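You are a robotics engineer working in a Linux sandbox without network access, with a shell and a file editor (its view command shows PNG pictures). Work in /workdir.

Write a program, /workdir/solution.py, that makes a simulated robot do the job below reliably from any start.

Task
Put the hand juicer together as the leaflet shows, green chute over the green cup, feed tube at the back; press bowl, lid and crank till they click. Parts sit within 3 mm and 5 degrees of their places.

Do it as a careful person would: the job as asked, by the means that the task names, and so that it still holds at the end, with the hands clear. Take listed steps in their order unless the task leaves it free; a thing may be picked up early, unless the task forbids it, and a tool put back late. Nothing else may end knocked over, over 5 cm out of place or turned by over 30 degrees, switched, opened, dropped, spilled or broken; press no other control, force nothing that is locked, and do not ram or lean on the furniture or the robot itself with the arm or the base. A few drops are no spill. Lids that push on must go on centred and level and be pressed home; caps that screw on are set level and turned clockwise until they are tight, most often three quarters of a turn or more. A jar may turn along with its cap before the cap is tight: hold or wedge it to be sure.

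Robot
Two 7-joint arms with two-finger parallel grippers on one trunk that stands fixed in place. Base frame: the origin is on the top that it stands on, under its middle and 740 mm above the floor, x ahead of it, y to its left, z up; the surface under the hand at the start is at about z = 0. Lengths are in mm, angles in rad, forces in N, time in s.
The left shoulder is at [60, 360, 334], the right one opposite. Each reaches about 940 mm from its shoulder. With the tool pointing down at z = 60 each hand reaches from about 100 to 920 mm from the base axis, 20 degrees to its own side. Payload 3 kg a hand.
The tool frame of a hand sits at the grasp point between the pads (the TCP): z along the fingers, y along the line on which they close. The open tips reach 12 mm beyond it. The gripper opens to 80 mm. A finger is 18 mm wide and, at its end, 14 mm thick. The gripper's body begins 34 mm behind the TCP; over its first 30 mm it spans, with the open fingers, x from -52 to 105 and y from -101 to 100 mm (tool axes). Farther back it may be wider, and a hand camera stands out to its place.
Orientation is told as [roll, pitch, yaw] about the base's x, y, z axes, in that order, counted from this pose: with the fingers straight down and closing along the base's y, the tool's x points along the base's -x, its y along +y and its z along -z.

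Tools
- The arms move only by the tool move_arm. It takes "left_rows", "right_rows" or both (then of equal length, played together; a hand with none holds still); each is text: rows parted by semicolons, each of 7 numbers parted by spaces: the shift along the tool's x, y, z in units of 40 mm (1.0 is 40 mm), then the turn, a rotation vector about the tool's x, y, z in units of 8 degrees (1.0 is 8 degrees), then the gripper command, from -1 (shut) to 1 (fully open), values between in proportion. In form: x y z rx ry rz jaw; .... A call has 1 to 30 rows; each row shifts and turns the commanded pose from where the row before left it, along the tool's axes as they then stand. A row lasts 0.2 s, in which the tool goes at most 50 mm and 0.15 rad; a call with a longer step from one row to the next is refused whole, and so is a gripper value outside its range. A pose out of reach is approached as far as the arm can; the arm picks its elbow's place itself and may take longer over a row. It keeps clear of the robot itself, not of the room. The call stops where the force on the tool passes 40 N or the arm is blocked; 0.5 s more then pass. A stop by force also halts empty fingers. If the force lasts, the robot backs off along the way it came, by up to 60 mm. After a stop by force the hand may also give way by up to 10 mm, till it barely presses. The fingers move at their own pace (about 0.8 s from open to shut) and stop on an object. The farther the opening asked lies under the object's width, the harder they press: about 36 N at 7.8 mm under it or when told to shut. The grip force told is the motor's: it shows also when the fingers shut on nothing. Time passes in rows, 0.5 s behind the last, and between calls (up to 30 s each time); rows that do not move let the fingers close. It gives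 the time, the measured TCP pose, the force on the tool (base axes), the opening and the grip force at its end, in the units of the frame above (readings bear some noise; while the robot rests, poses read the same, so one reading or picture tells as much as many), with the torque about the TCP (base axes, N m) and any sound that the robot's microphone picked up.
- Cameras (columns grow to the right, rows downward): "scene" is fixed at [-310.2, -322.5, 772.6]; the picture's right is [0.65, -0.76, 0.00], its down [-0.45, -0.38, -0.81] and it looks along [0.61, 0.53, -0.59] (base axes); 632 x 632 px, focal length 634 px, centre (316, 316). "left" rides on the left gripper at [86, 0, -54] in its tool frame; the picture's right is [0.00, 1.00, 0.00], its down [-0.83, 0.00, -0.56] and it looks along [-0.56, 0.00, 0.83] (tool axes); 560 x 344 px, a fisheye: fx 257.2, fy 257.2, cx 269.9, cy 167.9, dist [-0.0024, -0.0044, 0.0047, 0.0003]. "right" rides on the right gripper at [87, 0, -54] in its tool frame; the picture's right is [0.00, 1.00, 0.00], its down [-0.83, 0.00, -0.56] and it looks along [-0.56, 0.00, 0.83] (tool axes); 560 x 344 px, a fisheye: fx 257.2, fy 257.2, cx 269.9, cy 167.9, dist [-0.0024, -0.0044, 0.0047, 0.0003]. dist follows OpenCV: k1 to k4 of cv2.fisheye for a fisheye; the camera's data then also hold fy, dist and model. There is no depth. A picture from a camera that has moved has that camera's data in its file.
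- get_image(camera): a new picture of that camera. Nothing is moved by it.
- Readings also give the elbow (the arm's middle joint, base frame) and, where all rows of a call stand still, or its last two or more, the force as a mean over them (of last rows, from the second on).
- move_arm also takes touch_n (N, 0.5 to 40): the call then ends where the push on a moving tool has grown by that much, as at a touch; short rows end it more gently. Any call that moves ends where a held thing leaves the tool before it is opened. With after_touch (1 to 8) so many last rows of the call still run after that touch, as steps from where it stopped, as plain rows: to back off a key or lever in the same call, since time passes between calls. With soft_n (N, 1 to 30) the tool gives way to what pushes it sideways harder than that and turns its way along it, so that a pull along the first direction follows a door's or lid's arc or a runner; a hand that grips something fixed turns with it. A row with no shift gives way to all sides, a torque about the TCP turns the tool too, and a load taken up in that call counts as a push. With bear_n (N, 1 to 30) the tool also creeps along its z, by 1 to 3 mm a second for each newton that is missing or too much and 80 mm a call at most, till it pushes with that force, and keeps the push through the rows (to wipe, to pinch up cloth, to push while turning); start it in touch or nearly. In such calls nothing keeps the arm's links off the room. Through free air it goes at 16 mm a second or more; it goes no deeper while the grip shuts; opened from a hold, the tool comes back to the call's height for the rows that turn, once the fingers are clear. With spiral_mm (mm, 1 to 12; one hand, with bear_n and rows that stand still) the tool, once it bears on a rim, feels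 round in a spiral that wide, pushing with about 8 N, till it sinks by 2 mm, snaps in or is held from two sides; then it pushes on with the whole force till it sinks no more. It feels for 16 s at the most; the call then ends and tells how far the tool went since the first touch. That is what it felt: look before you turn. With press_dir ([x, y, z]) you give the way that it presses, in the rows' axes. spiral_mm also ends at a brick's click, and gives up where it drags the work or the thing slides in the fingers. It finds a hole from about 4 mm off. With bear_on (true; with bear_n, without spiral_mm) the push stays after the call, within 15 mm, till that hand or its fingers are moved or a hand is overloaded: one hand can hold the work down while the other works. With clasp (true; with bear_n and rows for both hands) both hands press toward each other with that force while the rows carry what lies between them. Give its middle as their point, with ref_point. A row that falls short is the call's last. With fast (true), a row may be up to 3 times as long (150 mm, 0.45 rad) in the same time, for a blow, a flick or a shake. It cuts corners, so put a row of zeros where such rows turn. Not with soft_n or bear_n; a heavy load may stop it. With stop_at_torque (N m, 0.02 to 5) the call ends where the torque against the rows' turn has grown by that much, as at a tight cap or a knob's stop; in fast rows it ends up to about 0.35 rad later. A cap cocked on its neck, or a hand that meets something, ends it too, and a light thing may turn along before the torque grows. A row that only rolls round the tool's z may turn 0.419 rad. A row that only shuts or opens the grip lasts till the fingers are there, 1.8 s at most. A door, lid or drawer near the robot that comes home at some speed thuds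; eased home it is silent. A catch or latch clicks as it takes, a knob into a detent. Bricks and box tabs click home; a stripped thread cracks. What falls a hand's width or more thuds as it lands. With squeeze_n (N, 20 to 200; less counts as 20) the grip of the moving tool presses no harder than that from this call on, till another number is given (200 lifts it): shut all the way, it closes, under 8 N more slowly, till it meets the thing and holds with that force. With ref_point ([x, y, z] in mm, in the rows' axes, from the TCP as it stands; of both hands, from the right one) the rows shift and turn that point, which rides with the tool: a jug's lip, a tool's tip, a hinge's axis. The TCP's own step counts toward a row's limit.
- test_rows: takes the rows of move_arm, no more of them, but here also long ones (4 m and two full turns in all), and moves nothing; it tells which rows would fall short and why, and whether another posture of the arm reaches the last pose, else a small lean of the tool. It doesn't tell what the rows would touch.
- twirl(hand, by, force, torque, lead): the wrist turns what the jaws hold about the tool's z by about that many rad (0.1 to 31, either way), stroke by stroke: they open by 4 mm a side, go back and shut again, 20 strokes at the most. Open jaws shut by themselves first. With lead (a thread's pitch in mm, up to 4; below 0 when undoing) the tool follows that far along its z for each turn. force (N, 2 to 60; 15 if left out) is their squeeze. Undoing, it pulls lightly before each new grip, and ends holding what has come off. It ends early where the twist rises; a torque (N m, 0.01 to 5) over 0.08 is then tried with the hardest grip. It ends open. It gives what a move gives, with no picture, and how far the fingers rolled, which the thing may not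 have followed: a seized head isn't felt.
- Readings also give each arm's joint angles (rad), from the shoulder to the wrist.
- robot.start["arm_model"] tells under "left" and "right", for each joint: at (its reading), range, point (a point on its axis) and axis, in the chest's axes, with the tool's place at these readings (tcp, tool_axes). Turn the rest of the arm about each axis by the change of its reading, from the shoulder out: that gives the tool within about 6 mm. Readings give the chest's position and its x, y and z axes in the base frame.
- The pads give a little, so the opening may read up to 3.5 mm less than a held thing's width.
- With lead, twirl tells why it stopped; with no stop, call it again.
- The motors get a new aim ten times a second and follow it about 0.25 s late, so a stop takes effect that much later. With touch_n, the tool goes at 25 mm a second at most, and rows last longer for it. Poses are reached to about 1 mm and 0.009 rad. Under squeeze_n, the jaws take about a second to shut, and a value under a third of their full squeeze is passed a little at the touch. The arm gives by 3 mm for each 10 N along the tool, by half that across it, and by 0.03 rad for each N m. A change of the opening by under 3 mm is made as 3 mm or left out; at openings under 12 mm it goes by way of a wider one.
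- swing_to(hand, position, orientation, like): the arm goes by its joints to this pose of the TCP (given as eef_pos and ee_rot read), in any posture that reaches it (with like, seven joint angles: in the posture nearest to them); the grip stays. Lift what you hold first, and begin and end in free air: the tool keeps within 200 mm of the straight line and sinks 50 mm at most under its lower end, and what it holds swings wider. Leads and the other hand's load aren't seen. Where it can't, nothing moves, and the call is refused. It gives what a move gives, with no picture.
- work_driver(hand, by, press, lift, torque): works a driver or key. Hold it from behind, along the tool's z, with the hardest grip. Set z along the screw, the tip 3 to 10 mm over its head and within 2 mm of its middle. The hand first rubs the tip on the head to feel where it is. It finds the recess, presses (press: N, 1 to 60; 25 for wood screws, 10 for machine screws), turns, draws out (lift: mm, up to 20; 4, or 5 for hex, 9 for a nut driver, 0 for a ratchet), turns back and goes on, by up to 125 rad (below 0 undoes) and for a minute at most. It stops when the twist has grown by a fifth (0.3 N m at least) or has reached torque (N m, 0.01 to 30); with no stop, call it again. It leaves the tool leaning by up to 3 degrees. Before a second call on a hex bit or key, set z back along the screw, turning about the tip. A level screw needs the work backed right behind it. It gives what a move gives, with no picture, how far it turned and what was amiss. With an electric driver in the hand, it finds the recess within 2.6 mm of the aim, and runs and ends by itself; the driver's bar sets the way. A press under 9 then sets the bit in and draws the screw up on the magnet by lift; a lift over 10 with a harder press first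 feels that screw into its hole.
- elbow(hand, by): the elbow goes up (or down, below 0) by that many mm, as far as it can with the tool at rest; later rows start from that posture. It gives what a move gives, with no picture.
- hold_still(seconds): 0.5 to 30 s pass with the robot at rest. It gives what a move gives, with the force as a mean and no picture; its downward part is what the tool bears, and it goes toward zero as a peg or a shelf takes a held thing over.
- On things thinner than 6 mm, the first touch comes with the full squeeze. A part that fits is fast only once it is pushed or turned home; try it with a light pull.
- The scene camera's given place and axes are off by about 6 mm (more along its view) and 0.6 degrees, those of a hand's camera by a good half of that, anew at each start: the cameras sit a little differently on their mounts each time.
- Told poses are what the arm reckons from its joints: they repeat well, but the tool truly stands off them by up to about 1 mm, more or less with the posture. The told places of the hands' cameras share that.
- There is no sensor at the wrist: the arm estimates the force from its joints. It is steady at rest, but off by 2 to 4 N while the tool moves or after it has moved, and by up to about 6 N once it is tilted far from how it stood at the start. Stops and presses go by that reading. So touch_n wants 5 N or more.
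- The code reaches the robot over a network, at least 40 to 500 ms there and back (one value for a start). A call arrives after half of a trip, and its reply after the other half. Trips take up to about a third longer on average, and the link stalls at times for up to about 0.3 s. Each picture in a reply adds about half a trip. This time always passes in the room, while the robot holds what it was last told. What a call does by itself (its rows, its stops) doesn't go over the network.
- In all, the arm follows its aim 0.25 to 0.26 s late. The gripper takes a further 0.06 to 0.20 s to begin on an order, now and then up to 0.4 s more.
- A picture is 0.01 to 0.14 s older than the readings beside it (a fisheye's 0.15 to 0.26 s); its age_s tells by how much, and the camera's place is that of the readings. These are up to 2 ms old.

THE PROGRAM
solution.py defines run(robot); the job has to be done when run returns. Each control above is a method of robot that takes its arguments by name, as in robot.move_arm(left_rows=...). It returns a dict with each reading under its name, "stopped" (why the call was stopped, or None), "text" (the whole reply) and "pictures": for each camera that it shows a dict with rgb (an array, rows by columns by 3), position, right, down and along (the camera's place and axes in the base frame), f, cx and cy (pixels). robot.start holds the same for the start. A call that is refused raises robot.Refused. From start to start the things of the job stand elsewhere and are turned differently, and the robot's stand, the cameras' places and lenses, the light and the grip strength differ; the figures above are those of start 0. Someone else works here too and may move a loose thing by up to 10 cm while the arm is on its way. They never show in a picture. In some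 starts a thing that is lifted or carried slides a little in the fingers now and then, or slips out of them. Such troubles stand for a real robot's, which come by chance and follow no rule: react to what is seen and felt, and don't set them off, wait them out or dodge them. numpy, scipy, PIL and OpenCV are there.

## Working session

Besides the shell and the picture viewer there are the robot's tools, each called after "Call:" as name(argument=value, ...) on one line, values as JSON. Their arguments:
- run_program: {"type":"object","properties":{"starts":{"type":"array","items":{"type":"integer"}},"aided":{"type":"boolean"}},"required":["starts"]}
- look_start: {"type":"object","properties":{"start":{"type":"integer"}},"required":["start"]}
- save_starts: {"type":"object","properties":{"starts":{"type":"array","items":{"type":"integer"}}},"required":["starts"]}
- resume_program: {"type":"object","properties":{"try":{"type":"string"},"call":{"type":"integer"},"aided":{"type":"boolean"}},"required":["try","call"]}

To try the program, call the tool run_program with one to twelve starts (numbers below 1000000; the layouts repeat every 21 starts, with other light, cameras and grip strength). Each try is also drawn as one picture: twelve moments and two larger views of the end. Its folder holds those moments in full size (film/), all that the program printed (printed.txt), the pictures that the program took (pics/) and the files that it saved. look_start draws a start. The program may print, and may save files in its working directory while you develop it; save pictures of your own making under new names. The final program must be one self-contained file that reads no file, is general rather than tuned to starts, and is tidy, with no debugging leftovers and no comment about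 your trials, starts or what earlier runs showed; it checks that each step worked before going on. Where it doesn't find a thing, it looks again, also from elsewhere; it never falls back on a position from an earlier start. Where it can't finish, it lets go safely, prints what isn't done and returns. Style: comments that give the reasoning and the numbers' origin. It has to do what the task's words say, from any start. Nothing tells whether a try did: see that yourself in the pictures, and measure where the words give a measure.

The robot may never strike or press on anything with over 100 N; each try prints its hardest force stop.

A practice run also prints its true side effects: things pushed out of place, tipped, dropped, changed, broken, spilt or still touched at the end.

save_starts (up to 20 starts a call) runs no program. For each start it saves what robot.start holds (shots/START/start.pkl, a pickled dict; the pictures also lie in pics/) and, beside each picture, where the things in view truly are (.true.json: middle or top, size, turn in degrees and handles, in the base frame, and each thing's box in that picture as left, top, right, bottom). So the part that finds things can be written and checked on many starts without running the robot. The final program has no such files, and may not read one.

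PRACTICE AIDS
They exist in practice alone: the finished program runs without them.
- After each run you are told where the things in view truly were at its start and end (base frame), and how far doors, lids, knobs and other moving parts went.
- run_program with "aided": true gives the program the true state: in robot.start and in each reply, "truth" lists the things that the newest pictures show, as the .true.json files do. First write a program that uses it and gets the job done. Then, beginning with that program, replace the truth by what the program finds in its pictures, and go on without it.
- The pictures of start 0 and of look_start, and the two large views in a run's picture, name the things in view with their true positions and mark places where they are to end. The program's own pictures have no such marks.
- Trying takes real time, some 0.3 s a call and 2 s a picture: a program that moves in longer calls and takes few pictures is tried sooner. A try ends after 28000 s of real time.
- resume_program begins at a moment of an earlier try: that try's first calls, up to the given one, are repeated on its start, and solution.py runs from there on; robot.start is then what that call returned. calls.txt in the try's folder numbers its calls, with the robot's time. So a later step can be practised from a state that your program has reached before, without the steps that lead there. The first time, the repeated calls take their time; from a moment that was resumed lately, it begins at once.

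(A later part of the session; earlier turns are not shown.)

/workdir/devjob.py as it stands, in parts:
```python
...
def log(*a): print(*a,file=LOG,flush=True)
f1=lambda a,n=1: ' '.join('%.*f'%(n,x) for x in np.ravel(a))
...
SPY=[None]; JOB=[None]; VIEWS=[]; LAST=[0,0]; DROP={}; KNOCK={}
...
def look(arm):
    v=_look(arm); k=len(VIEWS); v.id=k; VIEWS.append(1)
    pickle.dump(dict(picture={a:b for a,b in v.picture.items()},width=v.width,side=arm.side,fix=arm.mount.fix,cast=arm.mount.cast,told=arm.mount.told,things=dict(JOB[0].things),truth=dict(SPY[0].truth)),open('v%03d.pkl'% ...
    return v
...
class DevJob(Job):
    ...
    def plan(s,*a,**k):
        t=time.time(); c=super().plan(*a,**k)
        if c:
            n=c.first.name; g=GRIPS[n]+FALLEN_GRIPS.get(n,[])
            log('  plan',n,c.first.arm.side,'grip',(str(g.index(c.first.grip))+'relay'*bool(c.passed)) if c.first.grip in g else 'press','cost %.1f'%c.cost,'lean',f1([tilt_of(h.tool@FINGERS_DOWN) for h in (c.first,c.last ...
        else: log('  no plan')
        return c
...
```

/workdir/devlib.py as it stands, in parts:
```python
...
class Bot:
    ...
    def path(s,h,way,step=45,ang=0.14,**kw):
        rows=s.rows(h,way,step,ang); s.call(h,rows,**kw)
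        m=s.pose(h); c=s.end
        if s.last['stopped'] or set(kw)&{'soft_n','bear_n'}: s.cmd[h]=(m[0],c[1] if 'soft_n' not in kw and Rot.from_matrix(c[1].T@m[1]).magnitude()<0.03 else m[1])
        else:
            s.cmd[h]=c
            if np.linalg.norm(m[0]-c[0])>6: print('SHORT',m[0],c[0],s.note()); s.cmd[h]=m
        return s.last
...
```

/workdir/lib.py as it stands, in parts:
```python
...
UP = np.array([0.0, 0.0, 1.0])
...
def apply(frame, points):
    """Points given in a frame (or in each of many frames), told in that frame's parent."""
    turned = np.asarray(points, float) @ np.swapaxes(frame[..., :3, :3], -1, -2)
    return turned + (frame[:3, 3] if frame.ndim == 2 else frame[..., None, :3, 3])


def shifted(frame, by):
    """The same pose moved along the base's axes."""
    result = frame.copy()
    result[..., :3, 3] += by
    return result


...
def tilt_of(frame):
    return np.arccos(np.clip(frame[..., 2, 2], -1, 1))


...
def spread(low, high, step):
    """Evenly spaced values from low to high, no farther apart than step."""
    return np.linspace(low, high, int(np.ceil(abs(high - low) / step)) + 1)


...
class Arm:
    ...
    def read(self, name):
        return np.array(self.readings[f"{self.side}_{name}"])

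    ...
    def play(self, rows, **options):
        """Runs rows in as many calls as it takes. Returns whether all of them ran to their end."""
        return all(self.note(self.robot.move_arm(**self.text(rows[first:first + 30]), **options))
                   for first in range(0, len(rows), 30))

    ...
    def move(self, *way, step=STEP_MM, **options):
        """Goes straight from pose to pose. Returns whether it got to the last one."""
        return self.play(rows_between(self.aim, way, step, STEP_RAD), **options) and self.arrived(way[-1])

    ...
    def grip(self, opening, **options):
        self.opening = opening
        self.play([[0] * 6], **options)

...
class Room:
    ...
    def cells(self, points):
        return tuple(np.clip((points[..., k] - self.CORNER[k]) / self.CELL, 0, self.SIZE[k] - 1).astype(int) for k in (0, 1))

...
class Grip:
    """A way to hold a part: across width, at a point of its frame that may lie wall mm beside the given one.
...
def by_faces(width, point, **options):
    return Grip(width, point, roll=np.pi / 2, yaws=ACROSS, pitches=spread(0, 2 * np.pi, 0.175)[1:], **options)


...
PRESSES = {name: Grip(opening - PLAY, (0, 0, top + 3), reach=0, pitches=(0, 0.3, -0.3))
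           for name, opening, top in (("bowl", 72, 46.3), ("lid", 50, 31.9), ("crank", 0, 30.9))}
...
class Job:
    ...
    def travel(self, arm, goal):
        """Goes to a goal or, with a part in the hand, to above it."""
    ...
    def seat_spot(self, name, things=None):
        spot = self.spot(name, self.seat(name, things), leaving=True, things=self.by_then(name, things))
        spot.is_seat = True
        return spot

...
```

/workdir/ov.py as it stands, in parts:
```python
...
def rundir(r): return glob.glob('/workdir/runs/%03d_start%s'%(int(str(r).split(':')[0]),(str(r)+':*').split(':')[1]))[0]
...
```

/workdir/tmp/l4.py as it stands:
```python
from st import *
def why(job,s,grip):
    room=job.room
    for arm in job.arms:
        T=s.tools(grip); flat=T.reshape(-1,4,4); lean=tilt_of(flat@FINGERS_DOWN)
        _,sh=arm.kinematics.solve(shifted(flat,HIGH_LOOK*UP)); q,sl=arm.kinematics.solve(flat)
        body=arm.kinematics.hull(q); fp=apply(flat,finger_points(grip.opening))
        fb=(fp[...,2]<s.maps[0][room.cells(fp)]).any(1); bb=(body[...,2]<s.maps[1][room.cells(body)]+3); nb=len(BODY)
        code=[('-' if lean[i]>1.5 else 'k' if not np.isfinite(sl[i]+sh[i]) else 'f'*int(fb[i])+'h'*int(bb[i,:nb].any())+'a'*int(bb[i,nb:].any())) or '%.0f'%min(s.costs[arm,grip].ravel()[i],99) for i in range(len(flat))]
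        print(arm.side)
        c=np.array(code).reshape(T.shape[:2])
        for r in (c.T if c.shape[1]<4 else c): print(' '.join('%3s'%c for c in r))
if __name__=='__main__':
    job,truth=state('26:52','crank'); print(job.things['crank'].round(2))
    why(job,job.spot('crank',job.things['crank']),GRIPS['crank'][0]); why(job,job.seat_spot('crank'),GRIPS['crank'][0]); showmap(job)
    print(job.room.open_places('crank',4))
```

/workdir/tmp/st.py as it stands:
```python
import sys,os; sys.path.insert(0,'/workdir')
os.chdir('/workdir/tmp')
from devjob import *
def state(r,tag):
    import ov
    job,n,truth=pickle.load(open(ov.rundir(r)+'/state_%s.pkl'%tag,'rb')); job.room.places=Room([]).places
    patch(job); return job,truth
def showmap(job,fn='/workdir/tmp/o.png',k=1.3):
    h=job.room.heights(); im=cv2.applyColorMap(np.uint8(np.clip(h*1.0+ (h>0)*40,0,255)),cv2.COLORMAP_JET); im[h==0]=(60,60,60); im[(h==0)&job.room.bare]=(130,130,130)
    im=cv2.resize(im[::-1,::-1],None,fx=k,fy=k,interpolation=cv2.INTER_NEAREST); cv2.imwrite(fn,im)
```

```bash
cd /workdir; sed -n 455,470p runs/031_start105/calls.txt | cut -c1-200; cat > solution.py <<'E'
import sys,os; sys.path.insert(0,'/workdir')
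import devjob,pickle
from devjob import *
def run(robot):
    def work(s):
        spy=SPY[0]
        def tr(tag,arm):
            arm.look()
            log(tag,{n:(spy.truth[n]['centre'],spy.truth[n]['tilt'],spy.truth[n]['foot_top_z']) for n in ('stand','bowl','lid')})
        arm=s.arms[1]; tr('start',arm)
        top=arm.aim
        # pull test by the feed tube
        arm.move(shifted(arm.aim,50*UP))
        spot=s.spot('lid',s.things['lid']); c=s.plan(spot,spot); a=c.first.arm
        a.opening=c.first.grip.opening
        s.travel(a,shifted(c.first.tool,40*UP)); a.move(c.first.tool,touch_n=6); a.grip(0,squeeze_n=200); tr('gripped',a)
        t=a.aim
        for h in (2,4,7):
            a.move(shifted(t,h*UP),step=1); a.play([[0]*6]*3); log('pull',h,f1(a.read('ft_force')),a.readings.get('heard')); tr('pulled',a)
        a.move(t,step=1); tr('back',a)
        a.move(shifted(t,-14*UP),step=1,touch_n=36); tr('pushed',a)
        a.grip(55); a.move(shifted(a.aim,50*UP)); tr('free',a)
    DevJob.work=work; DevJob.finish=lambda s:None
    devjob.run(robot,'/workdir/runs/031_start105/state_pusher.pkl')
E
```

```text
455 555.1 s move_arm
456 555.1 s get_image
457 556.5 s move_arm
458 560.1 s move_arm
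459 560.9 s move_arm
460 564.8 s move_arm
461 565.5 s move_arm
462 566.6 s test_rows
463 566.8 s test_rows
464 567.9 s move_arm
465 570.0 s swing_to
466 572.1 s swing_to
467 573.1 s move_arm
468 573.9 s move_arm
469 573.9 s get_image
470 576.8 s move_arm
```

Call:
resume_program(try="031_start105", call=463, aided=true)

```text
start 105: the program ran to its end; ended at 600 s after 34 calls; force stops 0; side effects: none; picture: runs/032_start105/film.png
truly, at the start (base frame, mm): juicer stand middle [348.0, 175.0, 58.0], turned -90.0 degrees; clear juice cup middle [305.0, -2.0, 26.0], turned -87.0 degrees; green pulp cup middle [560.0, -84.0, 26.0], turned -16.0 degrees; pip sieve middle [117.0, 126.0, 9.0], turned 28.0 degrees; orange sealing ring middle [478.0, 215.0, 20.0], turned -90.0 degrees; green wiper cage middle [215.0, 345.0, 26.0], turned 159.0 degrees; steel strainer middle [148.0, 245.0, 31.0], turned 5.0 degrees; brown auger middle [204.0, 27.0, 48.0], turned 101.0 degrees; white thrust washer middle [478.0, 140.0, 20.0], turned -90.0 degrees; green pusher middle [361.0, -93.0, 16.0], turned -68.0 degrees; juicing bowl middle [523.0, 485.0, 23.0], turned -97.0 degrees; juicer lid middle [375.0, 440.0, 26.0], turned -115.0 degrees; crank middle [431.0, 99.0, 14.0], turned -70.0 degrees; large white ring middle [458.0, -178.0, 20.0], turned -90.0 degrees; leaflet middle [642.0, 175.0, 133.0], turned -90.0 degrees; blue draining board middle [478.0, 100.0, 14.0], turned -90.0 degrees
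truly, at the end (base frame, mm): juicer stand middle [348.0, 175.0, 58.0], turned -90.0 degrees; clear juice cup middle [348.0, 261.0, 38.0], turned 33.0 degrees; green pulp cup middle [346.0, 90.0, 38.0], turned 4.0 degrees; pip sieve middle [348.0, 260.0, 63.0], turned 88.0 degrees; orange sealing ring middle [348.0, 175.0, 84.0], turned 134.0 degrees; green wiper cage middle [349.0, 176.0, 116.0], turned -148.0 degrees; brown auger middle [348.0, 175.0, 146.0], turned 145.0 degrees; white thrust washer middle [348.0, 175.0, 150.0], turned -45.0 degrees; green pusher middle [361.0, -93.0, 16.0], turned -68.0 degrees; juicing bowl middle [348.0, 173.0, 109.0], turned -90.0 degrees; juicer lid middle [348.0, 175.0, 152.0], turned -90.0 degrees; crank middle [431.0, 99.0, 14.0], turned -70.0 degrees; blue draining board middle [478.0, 100.0, 14.0], turned -90.0 degrees; leaflet middle [642.0, 175.0, 133.0], turned -90.0 degrees; red valve middle [325.0, -178.0, 41.0], turned -90.0 degrees; small white ring middle [393.0, -178.0, 20.0], turned -90.0 degrees
```

```bash
cd /workdir; cut -c1-260 runs/032_start105/log.txt; tail -40 runs/032_start105/calls.txt | head -12
```

```text
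start {'stand': ([348.0, 175.0, 58.0], 0, [0.0, 116.0]), 'bowl': ([348.0, 173.0, 109.0], 0, [86.0, 132.0]), 'lid': ([348.0, 175.0, 154.0], 0, [128.0, 180.0])}
  plan lid right grip 0 cost 2.1 lean 0.01 0.01 to 347 175 128
      #472 t575 r {'touch_n': 6} pos 374.3 174.6 176.8 F -0.3 0.7 1.3 w 52.5   []
      #473 t576 r {'squeeze_n': 200} pos 374.2 175.0 176.9 F 0.0 2.2 1.0 w 35.3   []
gripped {'stand': ([348.0, 175.0, 58.0], 0, [0.0, 116.0]), 'bowl': ([348.0, 173.0, 109.0], 0, [86.0, 132.0]), 'lid': ([348.0, 175.0, 154.0], 0, [127.0, 180.0])}
pull 2 -0.1 0.9 -3.2 snap
pulled {'stand': ([348.0, 175.0, 58.0], 0, [0.0, 116.0]), 'bowl': ([348.0, 173.0, 109.0], 0, [86.0, 132.0]), 'lid': ([348.0, 175.0, 154.0], 0, [128.0, 180.0])}
pull 4 -0.8 1.9 -14.9 snap
pulled {'stand': ([348.0, 175.0, 58.0], 0, [0.0, 116.0]), 'bowl': ([348.0, 173.0, 109.0], 0, [86.0, 132.0]), 'lid': ([347.0, 175.0, 154.0], 0, [127.0, 180.0])}
      #484 t586 r {} pos 374.6 175.4 190.5 F 1.2 1.0 -0.8 w 35.3  pop []
pull 7 1.1 0.8 -0.8 pop
pulled {'stand': ([348.0, 175.0, 58.0], 0, [0.0, 116.0]), 'bowl': ([348.0, 173.0, 109.0], 0, [86.0, 132.0]), 'lid': ([348.0, 176.0, 167.0], 0, [141.0, 193.0])}
back {'stand': ([348.0, 175.0, 58.0], 0, [0.0, 116.0]), 'bowl': ([348.0, 173.0, 109.0], 0, [86.0, 132.0]), 'lid': ([348.0, 175.0, 154.0], 0, [128.0, 180.0])}
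      #491 t596 r {'touch_n': 36} pos 375.0 174.9 175.6 F -6.6 -8.6 27.2 w 35.3  snap []
pushed {'stand': ([348.0, 175.0, 58.0], 0, [0.0, 116.0]), 'bowl': ([348.0, 173.0, 109.0], 0, [86.0, 132.0]), 'lid': ([348.0, 175.0, 152.0], 0, [126.0, 179.0])}
free {'stand': ([348.0, 175.0, 58.0], 0, [0.0, 116.0]), 'bowl': ([348.0, 173.0, 109.0], 0, [86.0, 132.0]), 'lid': ([348.0, 175.0, 152.0], 0, [126.0, 178.0])}
end t600 real 351 swings 1
458 560.2 s move_arm
459 561.0 s move_arm
460 565.0 s move_arm
461 565.8 s move_arm
462 566.8 s test_rows
463 567.0 s test_rows
464 567.9 s move_arm
465 567.9 s get_image
466 568.9 s move_arm
467 569.7 s test_rows
468 569.9 s test_rows
469 571.2 s move_arm
```

```bash
cd /workdir; cat > solution.py <<'E'
import sys,os; sys.path.insert(0,'/workdir')
import devjob,pickle
from devjob import *
def run(robot):
    def work(s):
        spy=SPY[0]
        def tr(tag,arm):
            arm.robot.get_image(camera=arm.side)
            log(tag,[(spy.truth[n]['centre'],spy.truth[n]['foot_top_z']) for n in ('lid',)])
        arm=s.arms[1]; top=arm.aim; arm.readings.pop('heard',None)
        arm.move(shifted(arm.aim,50*UP))
        spot=s.spot('lid',s.things['lid']); c=s.plan(spot,spot); a=c.first.arm; t=c.first.tool
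        push=PRESSES['lid']; sp=s.spot('lid',s.things['lid'],grips=[push]); p=s.plan(sp,sp).first.tool
        for k in range(15):
            a.opening=53
            a.move(shifted(t,40*UP),t); a.grip(0,squeeze_n=200)
            a.move(shifted(t,9*UP),step=3); a.move(shifted(t,3.5*UP),step=2); a.grip(53); a.move(shifted(t,40*UP))
            a.opening=50; a.move(shifted(p,40*UP),shifted(p,6*UP))
            style=k%3
            if style==0: a.move(shifted(p,-24*UP),touch_n=26,step=1.5)
            if style==1: a.move(shifted(p,-24*UP),touch_n=22,step=5)
            if style==2: a.move(shifted(p,-24*UP),touch_n=26,step=0.7)
            a.move(shifted(p,40*UP)); tr('style %d'%style,a)
    DevJob.work=work; DevJob.finish=lambda s:None
    devjob.run(robot,'/workdir/runs/031_start105/state_pusher.pkl')
E
```

```text
(no output)
```

Call:
resume_program(try="031_start105", call=463, aided=true)

```text
start 105: the program ran to its end; ended at 773 s after 158 calls; force stops 3, the hardest at 42 N; side effects: none; picture: runs/033_start105/film.png
truly, at the start (base frame, mm): juicer stand middle [348.0, 175.0, 58.0], turned -90.0 degrees; clear juice cup middle [305.0, -2.0, 26.0], turned -87.0 degrees; green pulp cup middle [560.0, -84.0, 26.0], turned -16.0 degrees; pip sieve middle [117.0, 126.0, 9.0], turned 28.0 degrees; orange sealing ring middle [478.0, 215.0, 20.0], turned -90.0 degrees; green wiper cage middle [215.0, 345.0, 26.0], turned 159.0 degrees; steel strainer middle [148.0, 245.0, 31.0], turned 5.0 degrees; brown auger middle [204.0, 27.0, 48.0], turned 101.0 degrees; white thrust washer middle [478.0, 140.0, 20.0], turned -90.0 degrees; green pusher middle [361.0, -93.0, 16.0], turned -68.0 degrees; juicing bowl middle [523.0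, 485.0, 23.0], turned -97.0 degrees; juicer lid middle [375.0, 440.0, 26.0], turned -115.0 degrees; crank middle [431.0, 99.0, 14.0], turned -70.0 degrees; large white ring middle [458.0, -178.0, 20.0], turned -90.0 degrees; leaflet middle [642.0, 175.0, 133.0], turned -90.0 degrees; blue draining board middle [478.0, 100.0, 14.0], turned -90.0 degrees
truly, at the end (base frame, mm): juicer stand middle [354.0, 175.0, 58.0], turned -89.0 degrees; clear juice cup middle [352.0, 261.0, 38.0], turned 33.0 degrees; green pulp cup middle [353.0, 90.0, 38.0], turned 5.0 degrees; pip sieve middle [352.0, 261.0, 63.0], turned 89.0 degrees; green wiper cage middle [354.0, 177.0, 116.0], turned -147.0 degrees; brown auger middle [354.0, 175.0, 146.0], turned 147.0 degrees; green pusher middle [361.0, -93.0, 16.0], turned -68.0 degrees; juicing bowl middle [354.0, 174.0, 109.0], turned -89.0 degrees; juicer lid middle [354.0, 175.0, 152.0], turned -89.0 degrees; crank middle [431.0, 99.0, 14.0], turned -70.0 degrees; blue draining board middle [478.0, 100.0, 14.0], turned -90.0 degrees; leaflet middle [642.0, 175.0, 133.0], turned -90.0 degrees; red valve middle [325.0, -178.0, 41.0], turned -90.0 degrees; small white ring middle [393.0, -178.0, 20.0], turned -90.0 degrees; black sealing washer middle [258.0, -178.0, 21.0], turned -90.0 degrees; large white ring middle [458.0, -178.0, 20.0], turned -90.0 degrees
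```

```bash
cd /workdir; grep -v squeeze runs/033_start105/log.txt | cut -c1-160
```

```text
  plan lid right grip 0 cost 2.1 lean 0.01 0.01 to 347 175 128
  plan lid right grip press cost 1.9 lean 0.01 0.01 to 347 175 128
      #476 t582 r {'touch_n': 26} pos 346.7 175.1 171.8 F 0.4 1.8 1.6 w 49.3 stopped in row 16 (right hand): TOUCH  []
style 0 [([348.0, 175.0, 154.0], [128.0, 180.0])]
      #482 t588 r {} pos 374.1 175.2 181.8 F 0.5 1.3 -0.5 w 35.3  pop []
      #486 t593 r {'touch_n': 22} pos 346.1 175.5 170.9 F -0.1 2.4 2.0 w 49.3 stopped in row 5 (right hand): TOUCH snap []
style 1 [([349.0, 175.0, 152.0], [126.0, 178.0])]
      #492 t599 r {} pos 374.5 175.0 181.5 F -0.9 1.0 -1.8 w 35.3  pop []
      #496 t609 r {'touch_n': 26} pos 347.1 175.6 170.8 F -5.3 -4.2 21.5 w 49.7  snap []
      #497 t612 r {'touch_n': 26} pos 347.2 175.9 170.9 F 1.0 1.5 2.5 w 49.7 stopped in row 12 (right hand): the force on the tool passed its limit at 41 N (the
style 2 [([349.0, 175.0, 152.0], [126.0, 178.0])]
      #503 t617 r {} pos 374.1 174.9 180.8 F 1.2 2.1 0.0 w 35.3  pop []
      #507 t624 r {'touch_n': 26} pos 346.8 174.8 171.9 F 0.1 2.1 1.4 w 49.3 stopped in row 15 (right hand): TOUCH snap []
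style 0 [([349.0, 174.0, 154.0], [128.0, 180.0])]
      #512 t629 r {} pos 375.3 177.1 187.6 F 0.5 2.8 0.3 w 35.7  pop []
      #517 t635 r {'touch_n': 22} pos 347.1 175.8 170.9 F 0.3 2.1 1.0 w 49.3 stopped in row 5 (right hand): TOUCH snap []
style 1 [([350.0, 175.0, 152.0], [126.0, 178.0])]
      #527 t651 r {'touch_n': 26} pos 346.8 174.7 170.9 F 0.8 1.4 1.0 w 49.3 stopped in row 30 (right hand): TOUCH  []
style 2 [([351.0, 174.0, 152.0], [126.0, 178.0])]
      #532 t656 r {} pos 373.8 173.6 182.7 F 0.8 2.3 -1.6 w 35.3  pop []
      #537 t665 r {'touch_n': 26} pos 347.2 175.4 170.8 F 0.7 2.7 0.3 w 49.3 stopped in row 17 (right hand): TOUCH snap []
style 0 [([352.0, 175.0, 152.0], [126.0, 178.0])]
      #542 t669 r {} pos 374.5 176.2 189.9 F 0.8 1.7 1.5 w 35.3  pop []
      #547 t675 r {'touch_n': 22} pos 346.3 175.3 170.7 F -0.4 2.3 1.3 w 50.4 stopped in row 5 (right hand): TOUCH snap []
style 1 [([352.0, 175.0, 152.0], [126.0, 178.0])]
      #552 t680 r {} pos 375.1 176.4 188.4 F 0.4 1.6 -0.9 w 35.3  pop []
      #557 t691 r {'touch_n': 26} pos 344.8 173.9 170.9 F -0.2 -0.5 1.4 w 50.4 stopped in row 29 (right hand): TOUCH snap []
style 2 [([352.0, 175.0, 152.0], [126.0, 178.0])]
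      #563 t697 r {} pos 374.3 174.9 180.8 F -0.4 2.2 -0.2 w 35.3  pop []
      #567 t703 r {'touch_n': 26} pos 346.9 174.9 170.6 F 0.5 0.7 1.7 w 50.4 stopped in row 16 (right hand): TOUCH snap []
style 0 [([353.0, 175.0, 152.0], [126.0, 178.0])]
      #573 t709 r {} pos 374.6 174.6 180.8 F 1.8 0.3 -1.2 w 35.3  pop []
      #577 t713 r {'touch_n': 22} pos 346.6 175.2 170.8 F -0.9 1.3 0.3 w 50.4 stopped in row 5 (right hand): TOUCH snap []
style 1 [([353.0, 175.0, 152.0], [126.0, 178.0])]
      #583 t719 r {} pos 374.3 174.3 180.8 F 0.0 -0.5 0.1 w 35.3  pop []
      #587 t729 r {'touch_n': 26} pos 346.9 175.2 170.7 F -4.9 -4.0 21.0 w 50.0  snap []
      #588 t732 r {'touch_n': 26} pos 346.9 175.3 170.8 F 0.1 1.7 3.3 w 50.4 stopped in row 13 (right hand): the force on the tool passed its limit at 42 N (the
style 2 [([353.0, 175.0, 152.0], [126.0, 178.0])]
      #593 t736 r {} pos 375.1 174.8 183.2 F -2.0 -3.5 -3.5 w 35.3  pop []
      #598 t744 r {'touch_n': 26} pos 346.7 175.3 171.8 F 0.0 1.5 -0.5 w 50.4 stopped in row 15 (right hand): TOUCH snap []
style 0 [([354.0, 175.0, 154.0], [128.0, 180.0])]
      #603 t749 r {} pos 375.3 176.3 190.6 F -1.0 1.5 -0.3 w 35.3  pop []
      #608 t755 r {'touch_n': 22} pos 345.9 174.7 170.8 F -0.9 1.6 2.0 w 50.4 stopped in row 5 (right hand): TOUCH snap []
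style 1 [([354.0, 175.0, 152.0], [126.0, 178.0])]
      #613 t759 r {} pos 374.6 174.7 181.7 F 1.8 -0.8 -2.0 w 35.3  pop []
      #618 t769 r {'touch_n': 26} pos 346.9 175.7 170.5 F -3.7 -4.4 20.6 w 50.4  snap []
      #619 t772 r {'touch_n': 26} pos 346.9 175.9 170.6 F 0.9 2.1 3.1 w 50.4 stopped in row 12 (right hand): the force on the tool passed its limit at 42 N (the
style 2 [([354.0, 175.0, 152.0], [126.0, 178.0])]
end t773 real 227 swings 0
```

```bash
cd /workdir; python3 - <<'E'
import glob,re,collections,os
L=collections.defaultdict(list)
for d in sorted(glob.glob('runs/0*')):
    s=int(d.split('start')[1]); n=len(glob.glob(d+'/v*.pkl'))
    if n>=18 and os.path.exists(d+'/v000.pkl'): L[s%21].append(d[5:].replace('_start',':')+('*' if [f for f in glob.glob(d+'/state_clear*.pkl') if 'cup' not in f] else ''))
for k in range(21): print(k,L[k])
E
cat tmp/sv.py; cat src/e_find.py
```

```text
0 ['019:0', '031:105*']
1 ['024:43*', '026:64*', '030:85*']
2 ['026:44*', '030:86*', '031:107*']
3 ['026:45*', '030:87*']
4 ['027:46*', '031:109*']
5 ['015:5', '017:5', '030:89*']
6 ['020:6*', '024:27*', '031:111*']
7 ['027:49*']
8 ['027:50*', '029:71*', '030:92*', '031:113*']
9 ['019:9', '021:9*', '030:93*', '031:114*']
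10 ['026:52*']
11 ['027:53*']
12 ['027:54*']
13 ['027:55*', '029:76*']
14 ['027:56*']
15 ['027:57*']
16 ['027:58*']
17 ['027:59*']
18 ['027:60']
19 ['027:61*']
20 ['029:83*']
"""survey regression"""
import sys; sys.path.insert(0,'/workdir'); sys.path.insert(0,'/workdir/tmp')
from fb import *
from tones import RUNS
def one(r):
    views=survey_views(r); job=Job.__new__(Job); job.room=Room([np.array([60,360,0.]),np.array([60,-360,0.])]); job.things=job.room.things; job.lost=set(); job.refuted=[]; job.tumbled={'crank'}; job.seated={}
    for v in views: v.mount.cast=np.zeros(3,np.float32)
    truth=views[-1].truth; out=[]; t0=time.time()
    for n in SEARCH_ORDER:
        FITS.clear(); ok=Job.find(job,n,views,BENCH); S=SHAPES[n]
        if n=='stand': job.room.learn_ground(views)
        e=lambda fr: length((apply(fr,S.middle)-truth[n]['centre'])[:2])
        w=lambda f: f.merit*job.room.homeliness(f.frame[:3,3])
        g=max([f.merit for f in FITS if e(f.frame)<9]+[0]); b=max([w(f) for f in FITS if e(f.frame)>=15]+[0])
        if not ok or e(job.things[n])>6 or g<0.27 or b>0.75*g: out.append('%s %s %.2f/%.2f'%(n,'e%.0f'%e(job.things[n]) if ok else 'NONE',g,b))
    return r+' %.0fs '%(time.time()-t0)+' | '.join(out)
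if __name__=='__main__':
    from multiprocessing import Pool
    cv2.setNumThreads(1)
    with Pool(2) as p:
        for l in p.imap(one,sys.argv[1:] or RUNS): print(l,flush=True)
# ---------------------------------------------------------------------------------------------
# Finding things

# These look much the same upside down.
TURNABLE = ("clear cup", "green cup", "sieve", "cage", "strainer", "pusher")


def average(views, shape, frames, judge, mind_hand=True):
    """For many poses of a shape: the mean of judge's verdicts over the views that show it, the near
    ones counting most. Where no view shows it well, the mean fades to nothing."""
    middles = apply(frames, [shape.middle])[:, 0]
    totals, weights = np.zeros(len(frames)), np.full(len(frames), 0.15)
    for view in views:
        eye = view.camera[:3, 3]
        nearness = np.minimum(400 / length(middles - eye), 1) ** 3
        shown = np.flatnonzero((nearness > 0.25) & view.frames(view.project(middles), 10))
        if mind_hand:
            shown = shown[~view.behind_hand(middles[shown], 2)]
        for batch in np.array_split(shown, len(shown) // 2000 + 1):
            if len(batch):
                turns, places = np.float32(frames[batch, :3, :3]), np.float32(frames[batch, None, :3, 3])
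                eyes = np.float32((eye - places) @ turns)[:, 0]
                totals[batch] += nearness[batch] * judge(view, shape, turns.transpose(0, 2, 1), places, eyes)
        weights[shown] += nearness[shown]
    return totals / weights


def by_colour(view, shape, turns, places, eyes):
    """The share of the shape's near side that has its colour in the picture."""
    points, normals = np.float32(shape.skin[shape.swatches]), np.float32(shape.normals[shape.swatches])
    middle, width = np.float32([TONES[colour] for colour in shape.colours[shape.swatches]]).transpose(1, 0, 2)
    tones = sample(view.tones, view.project(points @ turns + places)) - view.mount.cast
    facing = np.maximum(unit(eyes) @ normals.T, 0) + 0.01
    return (facing * np.exp(-0.25 * length((tones - middle) / width) ** 2)).sum(1) / facing.sum(1)


def by_edges(view, shape, turns, places, eyes):
    """How well the picture's edges run along the shape's outline."""
    points, tangents, weights = shape.sketch(eyes)
    points = points @ turns + places
    pixels = view.project(points)
    x, y = np.moveaxis(view.project(points + tangents @ turns) - pixels, 2, 0)
    grain = sample(view.grain, pixels)
    along = (grain[..., 0] * (x * x - y * y) + grain[..., 1] * 2 * x * y) / (x * x + y * y + 1e-6)
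    return (weights * along).sum(1) / weights.sum(1)


def likeness(views, shape, frames):
    return average(views, shape, frames, by_edges) * average(views, shape, frames, by_colour)


def distinct(places, scores, count, apart):
    """The indices of the best places among many, such that they lie well apart."""
    order, chosen = np.argsort(-scores), []
    while len(order) and len(chosen) < count:
        chosen.append(order[0])
        order = order[length(places[order] - places[order[0]]) > apart]
    return chosen


def settled(shape, frame):
    """The nearby pose in which a thing lies on a level top, and on the table if it is close to that. None
    if there is no such pose."""
    if (floor := shape.floor_near(-frame[2, :3], 0.25)) is None:
        return None
    frame = about(apply(frame, shape.middle), [np.cross(UP, frame[:3, :3] @ floor)])[0] @ frame
    lowest = apply(frame, shape.points)[:, 2].min()
    return shifted(frame, -lowest * UP * (lowest < 6))


def flipped(shape, frame):
    return frame @ about(shape.middle, [(np.pi, 0, 0)])[0]


@cache
def rests(name, tumbled):
    """The ways in which a thing may rest with its core's middle over the origin, but for turns about
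    the core's axis."""
    shape, core = SHAPES[name], CORES.get(name, SHAPES[name])
    # Each is a tilt and that middle's height. The ring and the washer lie on pads of the draining board,
    # and the crank may stand on its peg there, or lean on the board, or lie with its knob on it.
    stances = [(0, core.middle[2]), *{"ring": [(0, 20)], "washer": [(0, 20)],
                                      "crank": [(0, 32), (0, 58), (np.pi / 2, 23)]}.get(name, ())]
    for normal in shape.floors[0] if tumbled and name not in ("ring", "washer") else ():
        floor = shape.floor_near(normal, 0.5)
        tilt, height = np.arccos(-floor[2]), (shape.points @ floor).max() - core.middle @ floor
        if floor @ normal > 0.999 and all(abs(tilt - other) > 0.25 or abs(height - level) > 6 for other, level in stances):
            stances.append((tilt, height))
    return np.array([yawed(yaw, height * UP) @ pose(turn=(tilt, 0, 0)) @ pose(-core.middle) for tilt, height in stances
                     for yaw in (spread(0, 2 * np.pi, 0.53)[1:] if np.sin(tilt) > 0.1 else [0])])


def restings(name, place):
    """Poses in which a thing may be put down at a place."""
    shape = SHAPES[name]
    frames = [np.eye(4)]
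    if name == "crank":
        frames = [settled(shape, pose(turn=(side * np.pi / 2, 0, 0))) for side in (1, -1)] + frames
    return [yawed(yaw, place) @ shifted(frame, -apply(frame, shape.middle) * (1, 1, 0))
            for frame in frames for yaw in (spread(0, 2 * np.pi, np.pi / 4)[1:] if name in CORES else [0])]


def refined(views, name, frames, may_lean):
    """The likeliest pose of a thing near any of the given ones, by random steps from the best so far."""
    shape, core = SHAPES[name], CORES.get(name, SHAPES[name])
    doubts = [2, 2, 3, 0.12, 0.12, 0.12] if may_lean else [1.5, 1.5, 0, 0, 0, 0.08]
    random = np.random.default_rng(0)
    for scale in (1, 1, 0.6, 0.3, 0):
        sunk = apply(frames, shape.points[::8])[..., 2].min(1) < -6
        frames = frames[np.argsort(sunk - likeness(views, shape, frames))[:40]]
        steps, starts = random.normal(size=(600, 6)) * doubts * scale, random.choice(frames, 600)
        middles = apply(starts, [core.middle])[:, 0]
        frames = np.vstack([frames, poses(middles + steps[:, :3], steps[:, 3:]) @ shifted(starts, -middles)])
    return frames[0]


def candidates(views, name, places, tumbled=False, weigh=lambda points: 1, count=6):
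    """The likeliest poses of a thing that rests at one of the places. weigh tells how likely these are."""
    shape, core, ways = SHAPES[name], CORES.get(name, SHAPES[name]), rests(name, tumbled)
    frames, scores = np.tile(np.eye(4), (len(places), 1, 1)), np.zeros(len(places))
    for way in ways:
        # The colour is cheap to judge, so it thins out the places first.
        tried = shifted(np.tile(way, (len(places), 1, 1)), places)
        colours = average(views, core, tried, by_colour) * weigh(places)
        some = np.argsort(-colours)[:min((colours > 0.2).sum(), 100000 // len(ways))]
        news = colours[some] * average(views, core, tried[some], by_edges)
        better = some[news > scores[some]]
        frames[better], scores[some] = tried[better], np.maximum(news, scores[some])
    chosen = distinct(places, scores, min(count, np.count_nonzero(scores)), 15)
    if core is shape and not tumbled:
        return list(frames[chosen])
    spins = about(core.middle, spread(0, 2 * np.pi, 0.07 if name in CORES else 7)[1:, None] * UP)
    ways = (ways[:, None] @ spins).reshape(-1, 4, 4)
    return [refined(views, name, shifted(ways, places[index]), may_lean) for index in chosen for may_lean in {False, tumbled}]


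def showing(views, shape, frame, count):
    """The nearest views among those that show a thing."""
    middle = apply(frame, [shape.middle])
    views = [view for view in views if view.shows(middle)[0]]
    return sorted(views, key=lambda view: length(view.camera[:3, 3] - middle[0]))[:count]


def sighting(views, name, frame, doubt=2.0, others=(), tumbled=False):
    """A resting thing fitted near a pose (doubt: how near, in mm), with merit telling how surely it is that."""
    shape = SHAPES[name]

    def fit_near(frame, tilt):
        # A round thing's turn about its own axis can't be told.
        turn = 0.05 if name in CORES or abs(frame[2, 2]) < 0.99 else 1e-4
        rise = 0.7 if tilt < 0.01 and apply(frame, shape.points)[:, 2].min() < 6 else 2.5
        return Fit(views, shape, frame, [doubt, doubt, rise, tilt, tilt, turn], pose(apply(frame, shape.middle)), others)

    def best_near(frame):
        fit = free = fit_near(frame, 0.06 if tumbled else 0.004)
        # A picture from above hardly shows a slope, so the thing is taken to lie flat if that suits as well.
        for rest in (settled(shape, near) for near in (frame, free.frame) if tumbled):
            if rest is not None and (flat := fit_near(rest, 0.004)).score > fit.score - 0.05 * (fit is free):
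                fit = flat
        return fit

    fit = best_near(frame)
    if tumbled and name in TURNABLE and (other := best_near(flipped(shape, fit.frame))).score > fit.score + 0.02:
        fit = other
    # A few edges of a thing that is mostly hidden fit almost anywhere.
    colour = average(views, shape, fit.frame[None], by_colour, mind_hand=False)[0]
    fit.merit = fit.score * min(fit.shown / 0.7, 1) * colour
    return fit
```

```bash
cd /workdir; for d in runs/02[0-9]* runs/03[01]*; do [ -f $d/log.txt ] && awk -v d=${d:5} '/^==/{cur=$2" "$3} /!!/{ if ($0 ~ /stand|moved|slipped|isn.t where/) {sub(/^ *!! the /,""); printf "%s [%s] %s; ", (n++?"":d":"),cur,$0}} END{if(n)print ""}' $d/log.txt; done | cut -c1-420; grep -n "plan stand" -A12 runs/024_start27/log.txt | cut -c1-150
```

```text
021_start9: [sieve call] sieve has moved;  [sieve call] sieve has moved;  [sieve call] sieve has moved;  [sieve call] sieve has moved;  [sieve call] sieve has moved; 
024_start27: [bowl call] bowl has moved;  [bowl call] bowl isn't where it was; 
026_start44: [clear call] crank has slipped out; 
026_start64: [green cup] green cup has slipped out;  [green cup] green cup isn't where it was;  [green cup] green cup isn't where it was;  [green cup] green cup isn't where it was;  [green cup] green cup isn't where it was; 
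027_start46: [cage call] cage has moved;  [crank call] stand isn't where it was;  [crank call] stand isn't where it was; 
027_start55: [clear call] crank has slipped out;  [bowl call] bowl has moved;  [crank call] crank has slipped out;  [crank call] stand isn't where it was;  [crank call] stand isn't where it was;  [crank call] stand isn't where it was;  [crank call] stand isn't where it was; 
027_start56: [strainer call] strainer has moved;  [strainer call] strainer has slipped out;  [strainer call] strainer isn't where it was;  [strainer call] strainer isn't where it was;  [strainer call] strainer isn't where it was; 
027_start57: [pusher call] pusher has moved; 
027_start58: [bowl call] bowl has slipped out; 
029_start76: [pusher call] pusher has moved; 
030_start85: [clear call] crank has moved; 
030_start86: [bowl call] bowl has slipped out;  [pusher call] pusher isn't where it was; 
030_start87: [clear cup] clear cup has slipped out;  [clear cup] clear cup has moved;  [clear cup] clear cup has moved;  [clear cup] crank has moved;  [clear cup] clear cup has moved; 
030_start89: [clear cup] clear cup isn't where it was;  [clear cup] clear cup has moved;  [clear cup] clear cup isn't where it was; 
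030_start92: [green cup] green cup has moved; 
031_start105: [lid call] lid isn't where it was; 
031_start114: [clear cup] clear cup has slipped out;  [cage call] cage has moved; 
17:  plan stand right grip 0 cost 2.6 lean 0.30 0.29 to 327 391 2
18-      REFUSED #87 swing_to 288 400 189 it found no way there; nothing moved
19-    sight confirm stand [18] merit 0.27 score 0.68 at 286.7 402.9 -0.4 step 0.2 2.8 -2.8 err -0.3 0.9 -0.4 y-0.2
20-      #92 t142 r {'touch_n': 6.0} pos 288.0 402.2 136.3 F 0.8 -2.3 2.8 w 37.8   []
21-    sight confirm stand [18, 19] merit 0.27 score 0.65 at 286.9 402.8 0.2 step 0.0 -0.0 0.5 err -0.1 0.8 0.2 y-0.3
22-      #95 t146 r {'touch_n': 6.0} pos 288.4 402.1 96.6 F -0.3 -0.4 1.3 w 37.8   []
23-      #96 t148 r {'squeeze_n': 200} pos 288.4 401.8 96.7 F -1.2 -2.2 1.3 w 21.6   []
24-      #98 t155 r {'touch_n': 6.0} pos 329.7 389.5 96.8 F 0.8 -1.9 -13.8 w 21.6   []
25-    sight confirm stand [20] merit 0.24 score 0.65 at 328.5 391.0 -0.2 step 0.3 0.1 -0.4 err -0.5 0.0 -0.2 y-0.3
26-== clear cup call 102 t159 real 257
27-  no plan
28-  plan strainer left grip 0 cost 2.7 lean 0.55 0.55 to 405 533 0
29-    sight confirm strainer [21] merit 0.57 score 0.78 at 284.5 549.0 0.9 step 0.7 1.0 -1.2 err 0.5 -2.0 0.5
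```

```bash
cd /workdir; cat > tmp/au.py <<'E'
from st import *
import glob,ov
RUNS='31:105 30:85 31:107 30:87 31:109 30:89 31:111 27:49 31:113 31:114 26:52 27:53 27:54 29:76 27:56 27:57 27:58 27:59 27:61 29:83'.split()
def first(r):
    f=sorted([f for f in glob.glob(ov.rundir(r)+'/state_clear*.pkl') if 'cup' not in f],key=lambda f:int(f.split('state_clear')[1][:-4] or 0))[0]
    return state(r,f.split('state_')[1][:-4])
def one(r):
    job,truth=first(r); t=time.time(); out=[]
    for n in SEATS:
        a=job.spot(n,job.things[n]).cost; b=job.seat_spot(n).cost
        out.append('%s %.1f/%.1f'%(n[:3],a,b) if max(a,b)>2.5 else '')
    return '%2d %s %.0fs '%(int(r.split(':')[1])%21,r,time.time()-t)+' '.join(filter(None,out))
if __name__=='__main__':
    from multiprocessing import Pool
    cv2.setNumThreads(1)
    with Pool(2) as p:
        for l in p.imap(one,sys.argv[1:] or RUNS): print(l,flush=True)
E
cd tmp; export OMP_NUM_THREADS=1 OPENBLAS_NUM_THREADS=1; python3 au.py; tail -5 ../runs/027_start60/log.txt | cut -c1-200
```

```text
 0 31:105 13s cra inf/0.0
 1 30:85 13s lid 3.4/0.0
 2 31:107 15s 
 3 30:87 14s cra 2.6/0.0
 4 31:109 15s aug 3.5/0.0
 5 30:89 14s 
 6 31:111 9s cle 1.0/4.5 sie 1.4/4.6
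 7 27:49 16s 
 8 31:113 13s 
 9 31:114 16s sie 3.7/0.5 was 4.1/1.0
10 26:52 11s cag 3.4/0.6 cra inf/0.0
11 27:53 15s cra inf/0.0
12 27:54 13s 
13 29:76 12s pus 2.6/0.6 cra inf/0.0
14 27:56 14s 
15 27:57 13s 
16 27:58 11s 
17 27:59 12s 
19 27:61 12s 
20 29:83 11s 
    fit calibrate [''] score 0.94 shown 1.00 step 2.5 -0.5 -0.2 / -0.0 -0.1 -0.2
    fit calibrate [''] score 0.96 shown 1.00 step 0.0 -2.4 4.8 / 0.0 0.0 0.2
```

```bash
cd /workdir; cat runs/027_start60/printed.txt | tail -5; cd tmp; cat > l5.py <<'E'
from l4 import *
from au import first
for r in sys.argv[1:]:
    job,truth=first(r); F=job.things['crank']; print(r,'crank',F[:3,3].round(0),'x',F[:3,0].round(2),'z',F[:3,2].round(2),'stand',job.things['stand'][:3,3].round(0), truth['crank'])
    s=job.spot('crank',F)
    for g in GRIPS['crank']+s.fallen_grips:
        print(g.width,[ '%.1f'%s.costs[a,g].min() for a in job.arms])
    things={'stand':job.things['stand'],'crank':F}; s=job.spot('crank',F,things=things); print('alone',s.cost)
    if tilt_of(F)<0.6: why(job,s,GRIPS['crank'][0])
    showmap(job,'/workdir/tmp/m%s.png'%r.split(':')[1],0.8)
E
python3 l5.py 31:105 26:52 27:53 29:76; python3 - <<'E'
import cv2,numpy as np
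im=[cv2.imread('/workdir/tmp/m%d.png'%k) for k in (105,52,53,76)]
cv2.imwrite('/workdir/tmp/o.png',np.vstack([np.hstack(im[:2]),np.hstack(im[2:])]))
E
```

```text
31:105 crank [443. 146.  19.] x [ 0.32 -0.93  0.17] z [-0.84 -0.37 -0.4 ] stand [347. 174.  -1.] {'name': 'crank', 'centre': [431.0, 99.0, 14.0], 'size': [95.0, 22.0, 63.0], 'yaw': -70.0, 'tilt': 113, 'foot_top_z': [-17.0, 45.0]}
22 ['inf', 'inf']
5.2 ['inf', 'inf']
5.2 ['inf', 'inf']
14.6 ['inf', 'inf']
14.6 ['inf', 'inf']
alone inf
26:52 crank [463. 183.  12.] x [ 0.05 -1.   -0.06] z [-0.03 -0.06  1.  ] stand [331. 314.  -1.] {'name': 'crank', 'centre': [464.0, 141.0, 39.0], 'size': [95.0, 22.0, 63.0], 'yaw': -88.0, 'tilt': 4, 'foot_top_z': [4.0, 74.0]}
22 ['inf', 'inf']
alone inf
left
  k   f   f   f   f   f   f   f  fh
 fh  fh  fh  fh   f   f   f   f   f
right
  f   f   f   f   f   f   f   f  fh
 fh  fh  fh  fh   f   f   f   f   f
27:53 crank [206.  48.   8.] x [-0.21  0.98  0.05] z [ 0.98  0.21 -0.  ] stand [354.  68.   0.] {'name': 'crank', 'centre': [229.0, 95.0, 9.0], 'size': [95.0, 22.0, 63.0], 'yaw': 102.0, 'tilt': 90, 'foot_top_z': [-3.0, 22.0]}
22 ['inf', 'inf']
5.2 ['inf', 'inf']
5.2 ['inf', 'inf']
14.6 ['inf', 'inf']
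14.6 ['inf', 'inf']
alone 1.5992231840181725
29:76 crank [498. -45.  16.] x [-0.12  0.99  0.05] z [ 0.99  0.12 -0.  ] stand [236. 133.   1.] {'name': 'crank', 'centre': [524.0, -2.0, 17.0], 'size': [95.0, 22.0, 63.0], 'yaw': 96.0, 'tilt': 97, 'foot_top_z': [2.0, 32.0]}
22 ['inf', 'inf']
5.2 ['inf', 'inf']
5.2 ['inf', 'inf']
14.6 ['inf', 'inf']
14.6 ['inf', 'inf']
alone 2.9816221761792816
```

View /workdir/tmp/o.png

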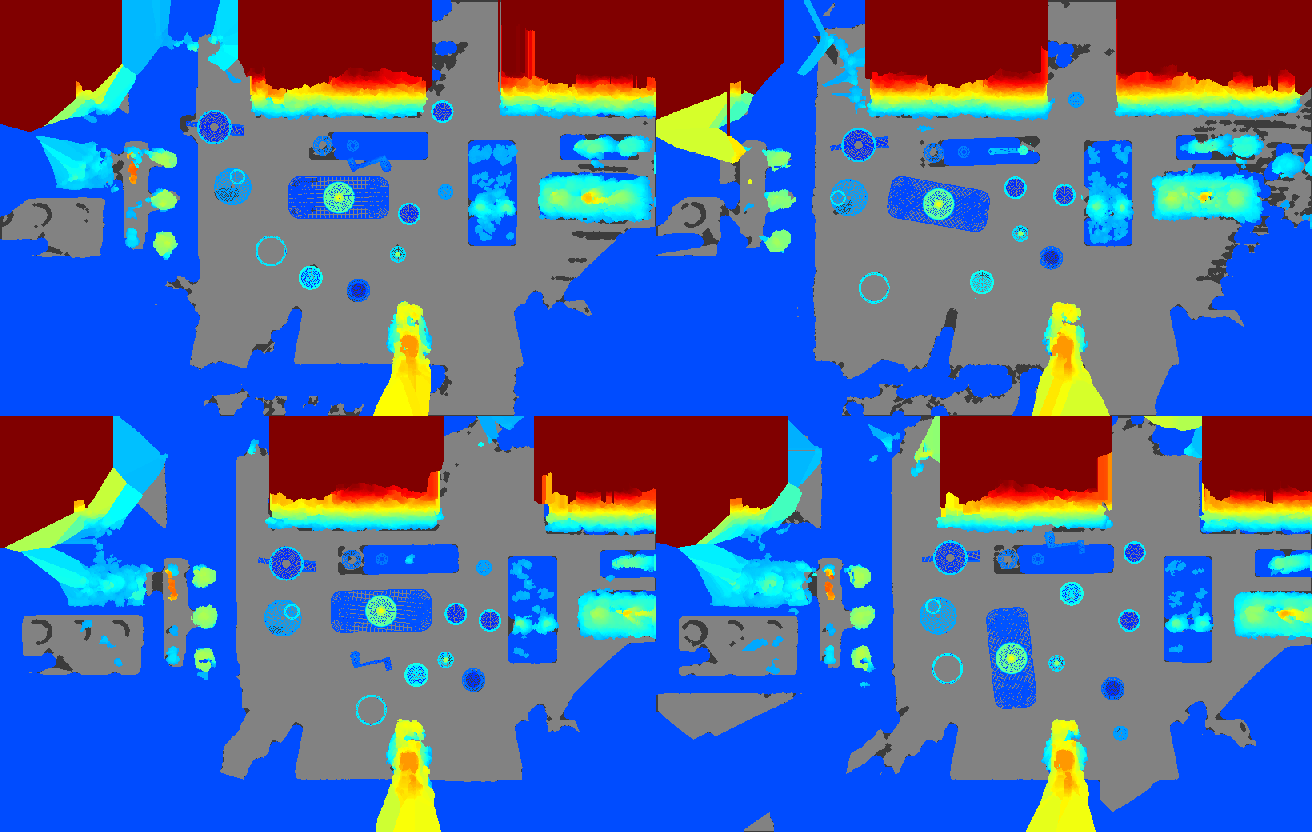

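```bash
cd /workdir/tmp; cat > l6.py <<'E'
from l4 import *
from au import first
job,truth=first('26:52'); F=job.things['crank']; k=apply(F,[(KNOB_REACH,0,49)])[0]; print(k)
i,j=job.room.cells(k[None]); i,j=i[0],j[0]
np.set_printoptions(linewidth=250)
print(job.room.fixed[i-10:i+11:2,j-24:j+25:2].astype(int))
P=spread(1.05,2*np.pi-1.05,0.262)
G={'knob side':Grip(22,(KNOB_REACH,0,49),reach=6.5,yaws=ALONG,pitches=P),
'knob side shallow':Grip(22,(KNOB_REACH,0,49),reach=3,yaws=ALONG,pitches=P),
'arm45':by_faces(5.2,(45,0,26.6),reach=6.5),'arm45s':by_faces(5.2,(45,0,26.6),reach=0.5),'arm55':by_faces(5.2,(55,0,26.6),reach=3),
'arm edges':Grip(12,(40,0,26.6),reach=3,yaws=ACROSS,pitches=spread(0,2*np.pi,0.262)[1:]),
'knob across':Grip(22,(KNOB_REACH,0,49),reach=3,yaws=ACROSS,pitches=spread(0,2*np.pi,0.262)[1:]),
'knob round':Grip(22,(KNOB_REACH,0,49),reach=5,pitches=(1.3,1.57,1.83)),
'knob ends':Grip(39,(KNOB_REACH,0,43.5),roll=np.pi/2,reach=3,yaws=ACROSS,pitches=spread(0,2*np.pi,0.175)[1:]),
'hub ends':Grip(30.9,(0,0,15.5),roll=np.pi/2,reach=3,yaws=ACROSS,pitches=spread(0,2*np.pi,0.175)[1:]),
}
for r in ('31:105','27:53','29:76','31:114','27:54'):
    job,truth=first(r); s=job.spot('crank',job.things['crank'],grips=list(G.values()))
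    print(r,{n:'%.1f'%min(s.costs[a,g].min() for a in job.arms) for n,g in G.items()})
E
python3 l6.py; grep -n "def finger_boxes" -B12 -A12 ../src/*.py | cut -d- -f3- | cut -c1-150
```

```text
[465.18 103.44  56.18]
[[ 0  0 11 11 11 11 11 11 11 11 11 11 11 11 11 11 11 11 11 11 11 11 11 11 11]
 [ 0  0 11 11 11 11 11 11 11 11 11 11 11 11 11 11 11 11 11 11 11 11 11 11 11]
 [ 0  0  0 11 11 11 11 11 11 11 11 11 11 11 11 11 11 11 11 11 11 11 11 11 11]
 [ 0  0  0 11 11 11 11 11 11 11 11 11 11 11 11 11 11 11 11 11 11 11 11 11 11]
 [ 0  0  0  0  0  0 11 11 11 11 11 11 11 11 11 11 11 11 11 11 11 11 11 11 11]
 [ 0  0  0  0  0  0  0  0  0 11 11  0  0 11 11 11 11 11 11 11 11 11 11 11 11]
 [ 0  0  0  0  0  0  0  0  0  0  0  0  0  0 11 11 11 11 11 11 11 11 11 11 11]
 [ 0  0  0  0  0  0  0  0  0  0  0  0  0  0 11 11 11 11 11 11 11 11 11 11 11]
 [ 0  0  0  0  0  0  0  0  0  0  0  0  0  0 11 11 11 11 11 11 11 11 11 11 11]
 [ 0  0  0  0  0  0  0 56  0  0  0  0  0  0 11 11 11 11 11 11 11 11 11 11 11]
 [ 0  0  0  0  0  0  0  0  0  0  0  0  0  0 11 11 11 11 11 11 11 11 11 11 11]]
31:105 {'knob side': 'inf', 'knob side shallow': 'inf', 'arm45': 'inf', 'arm45s': 'inf', 'arm55': 'inf', 'arm edges': 'inf', 'knob across': 'inf', 'knob round': 'inf', 'knob ends': 'inf', 'hub ends': 'inf'}
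27:53 {'knob side': '1.1', 'knob side shallow': '1.0', 'arm45': 'inf', 'arm45s': 'inf', 'arm55': 'inf', 'arm edges': 'inf', 'knob across': 'inf', 'knob round': '1.1', 'knob ends': '1.8', 'hub ends': 'inf'}
29:76 {'knob side': 'inf', 'knob side shallow': 'inf', 'arm45': 'inf', 'arm45s': 'inf', 'arm55': 'inf', 'arm edges': 'inf', 'knob across': 'inf', 'knob round': 'inf', 'knob ends': 'inf', 'hub ends': 'inf'}
31:114 {'knob side': 'inf', 'knob side shallow': 'inf', 'arm45': 'inf', 'arm45s': 'inf', 'arm55': 'inf', 'arm edges': 'inf', 'knob across': 'inf', 'knob round': 'inf', 'knob ends': 'inf', 'hub ends': '1.0'}
27:54 {'knob side': 'inf', 'knob side shallow': 'inf', 'arm45': '2.2', 'arm45s': '1.1', 'arm55': 'inf', 'arm edges': 'inf', 'knob across': 'inf', 'knob round': '1.7', 'knob ends': '1.3', 'hub ends': '1.3'}
../src/d_view.py:1:def finger_boxes(width):
    """Both fingers at an opening, in the tool's frame: pad and tip, slanted shank, and root."""
    spans = [((0, 14), (-6, 12)), ((6, 21), (-20, -6)), ((4, 26), (-36, -20))]
    return [Box("hand", (-9, 9), sorted(side * (width / 2 + np.array(ys))), zs)
            for side in (-1, 1) for ys, zs in spans]


# The corners of a black pad as its hand's camera sees them, counted from the pad's face.
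PAD_CORNERS = [(-7.7, 0.3, -6.5), (-7.7, 7.75, -6.5), (9.9, 8.9, -5.8), (9.9, 8.85, 8.0), (9.9, 1.3, 8.0)]
# The gripper's body, which widens away from the fingers, the box on its back and the camera on its stalk.
BODY_BOXES = [Box("hand", (-20, 20), (-101, 101), (-55, -34)), Box("hand", (-31, 31), (-104, 104), (-105, -55)),
              Box("hand", (-54, -20), (-18, 18), (-88, -48)), Box("hand", (72, 106), (-14, 14), (-78, -42)),
              Box("hand", (25, 80), (-6, 6), (-90, -62))]
```

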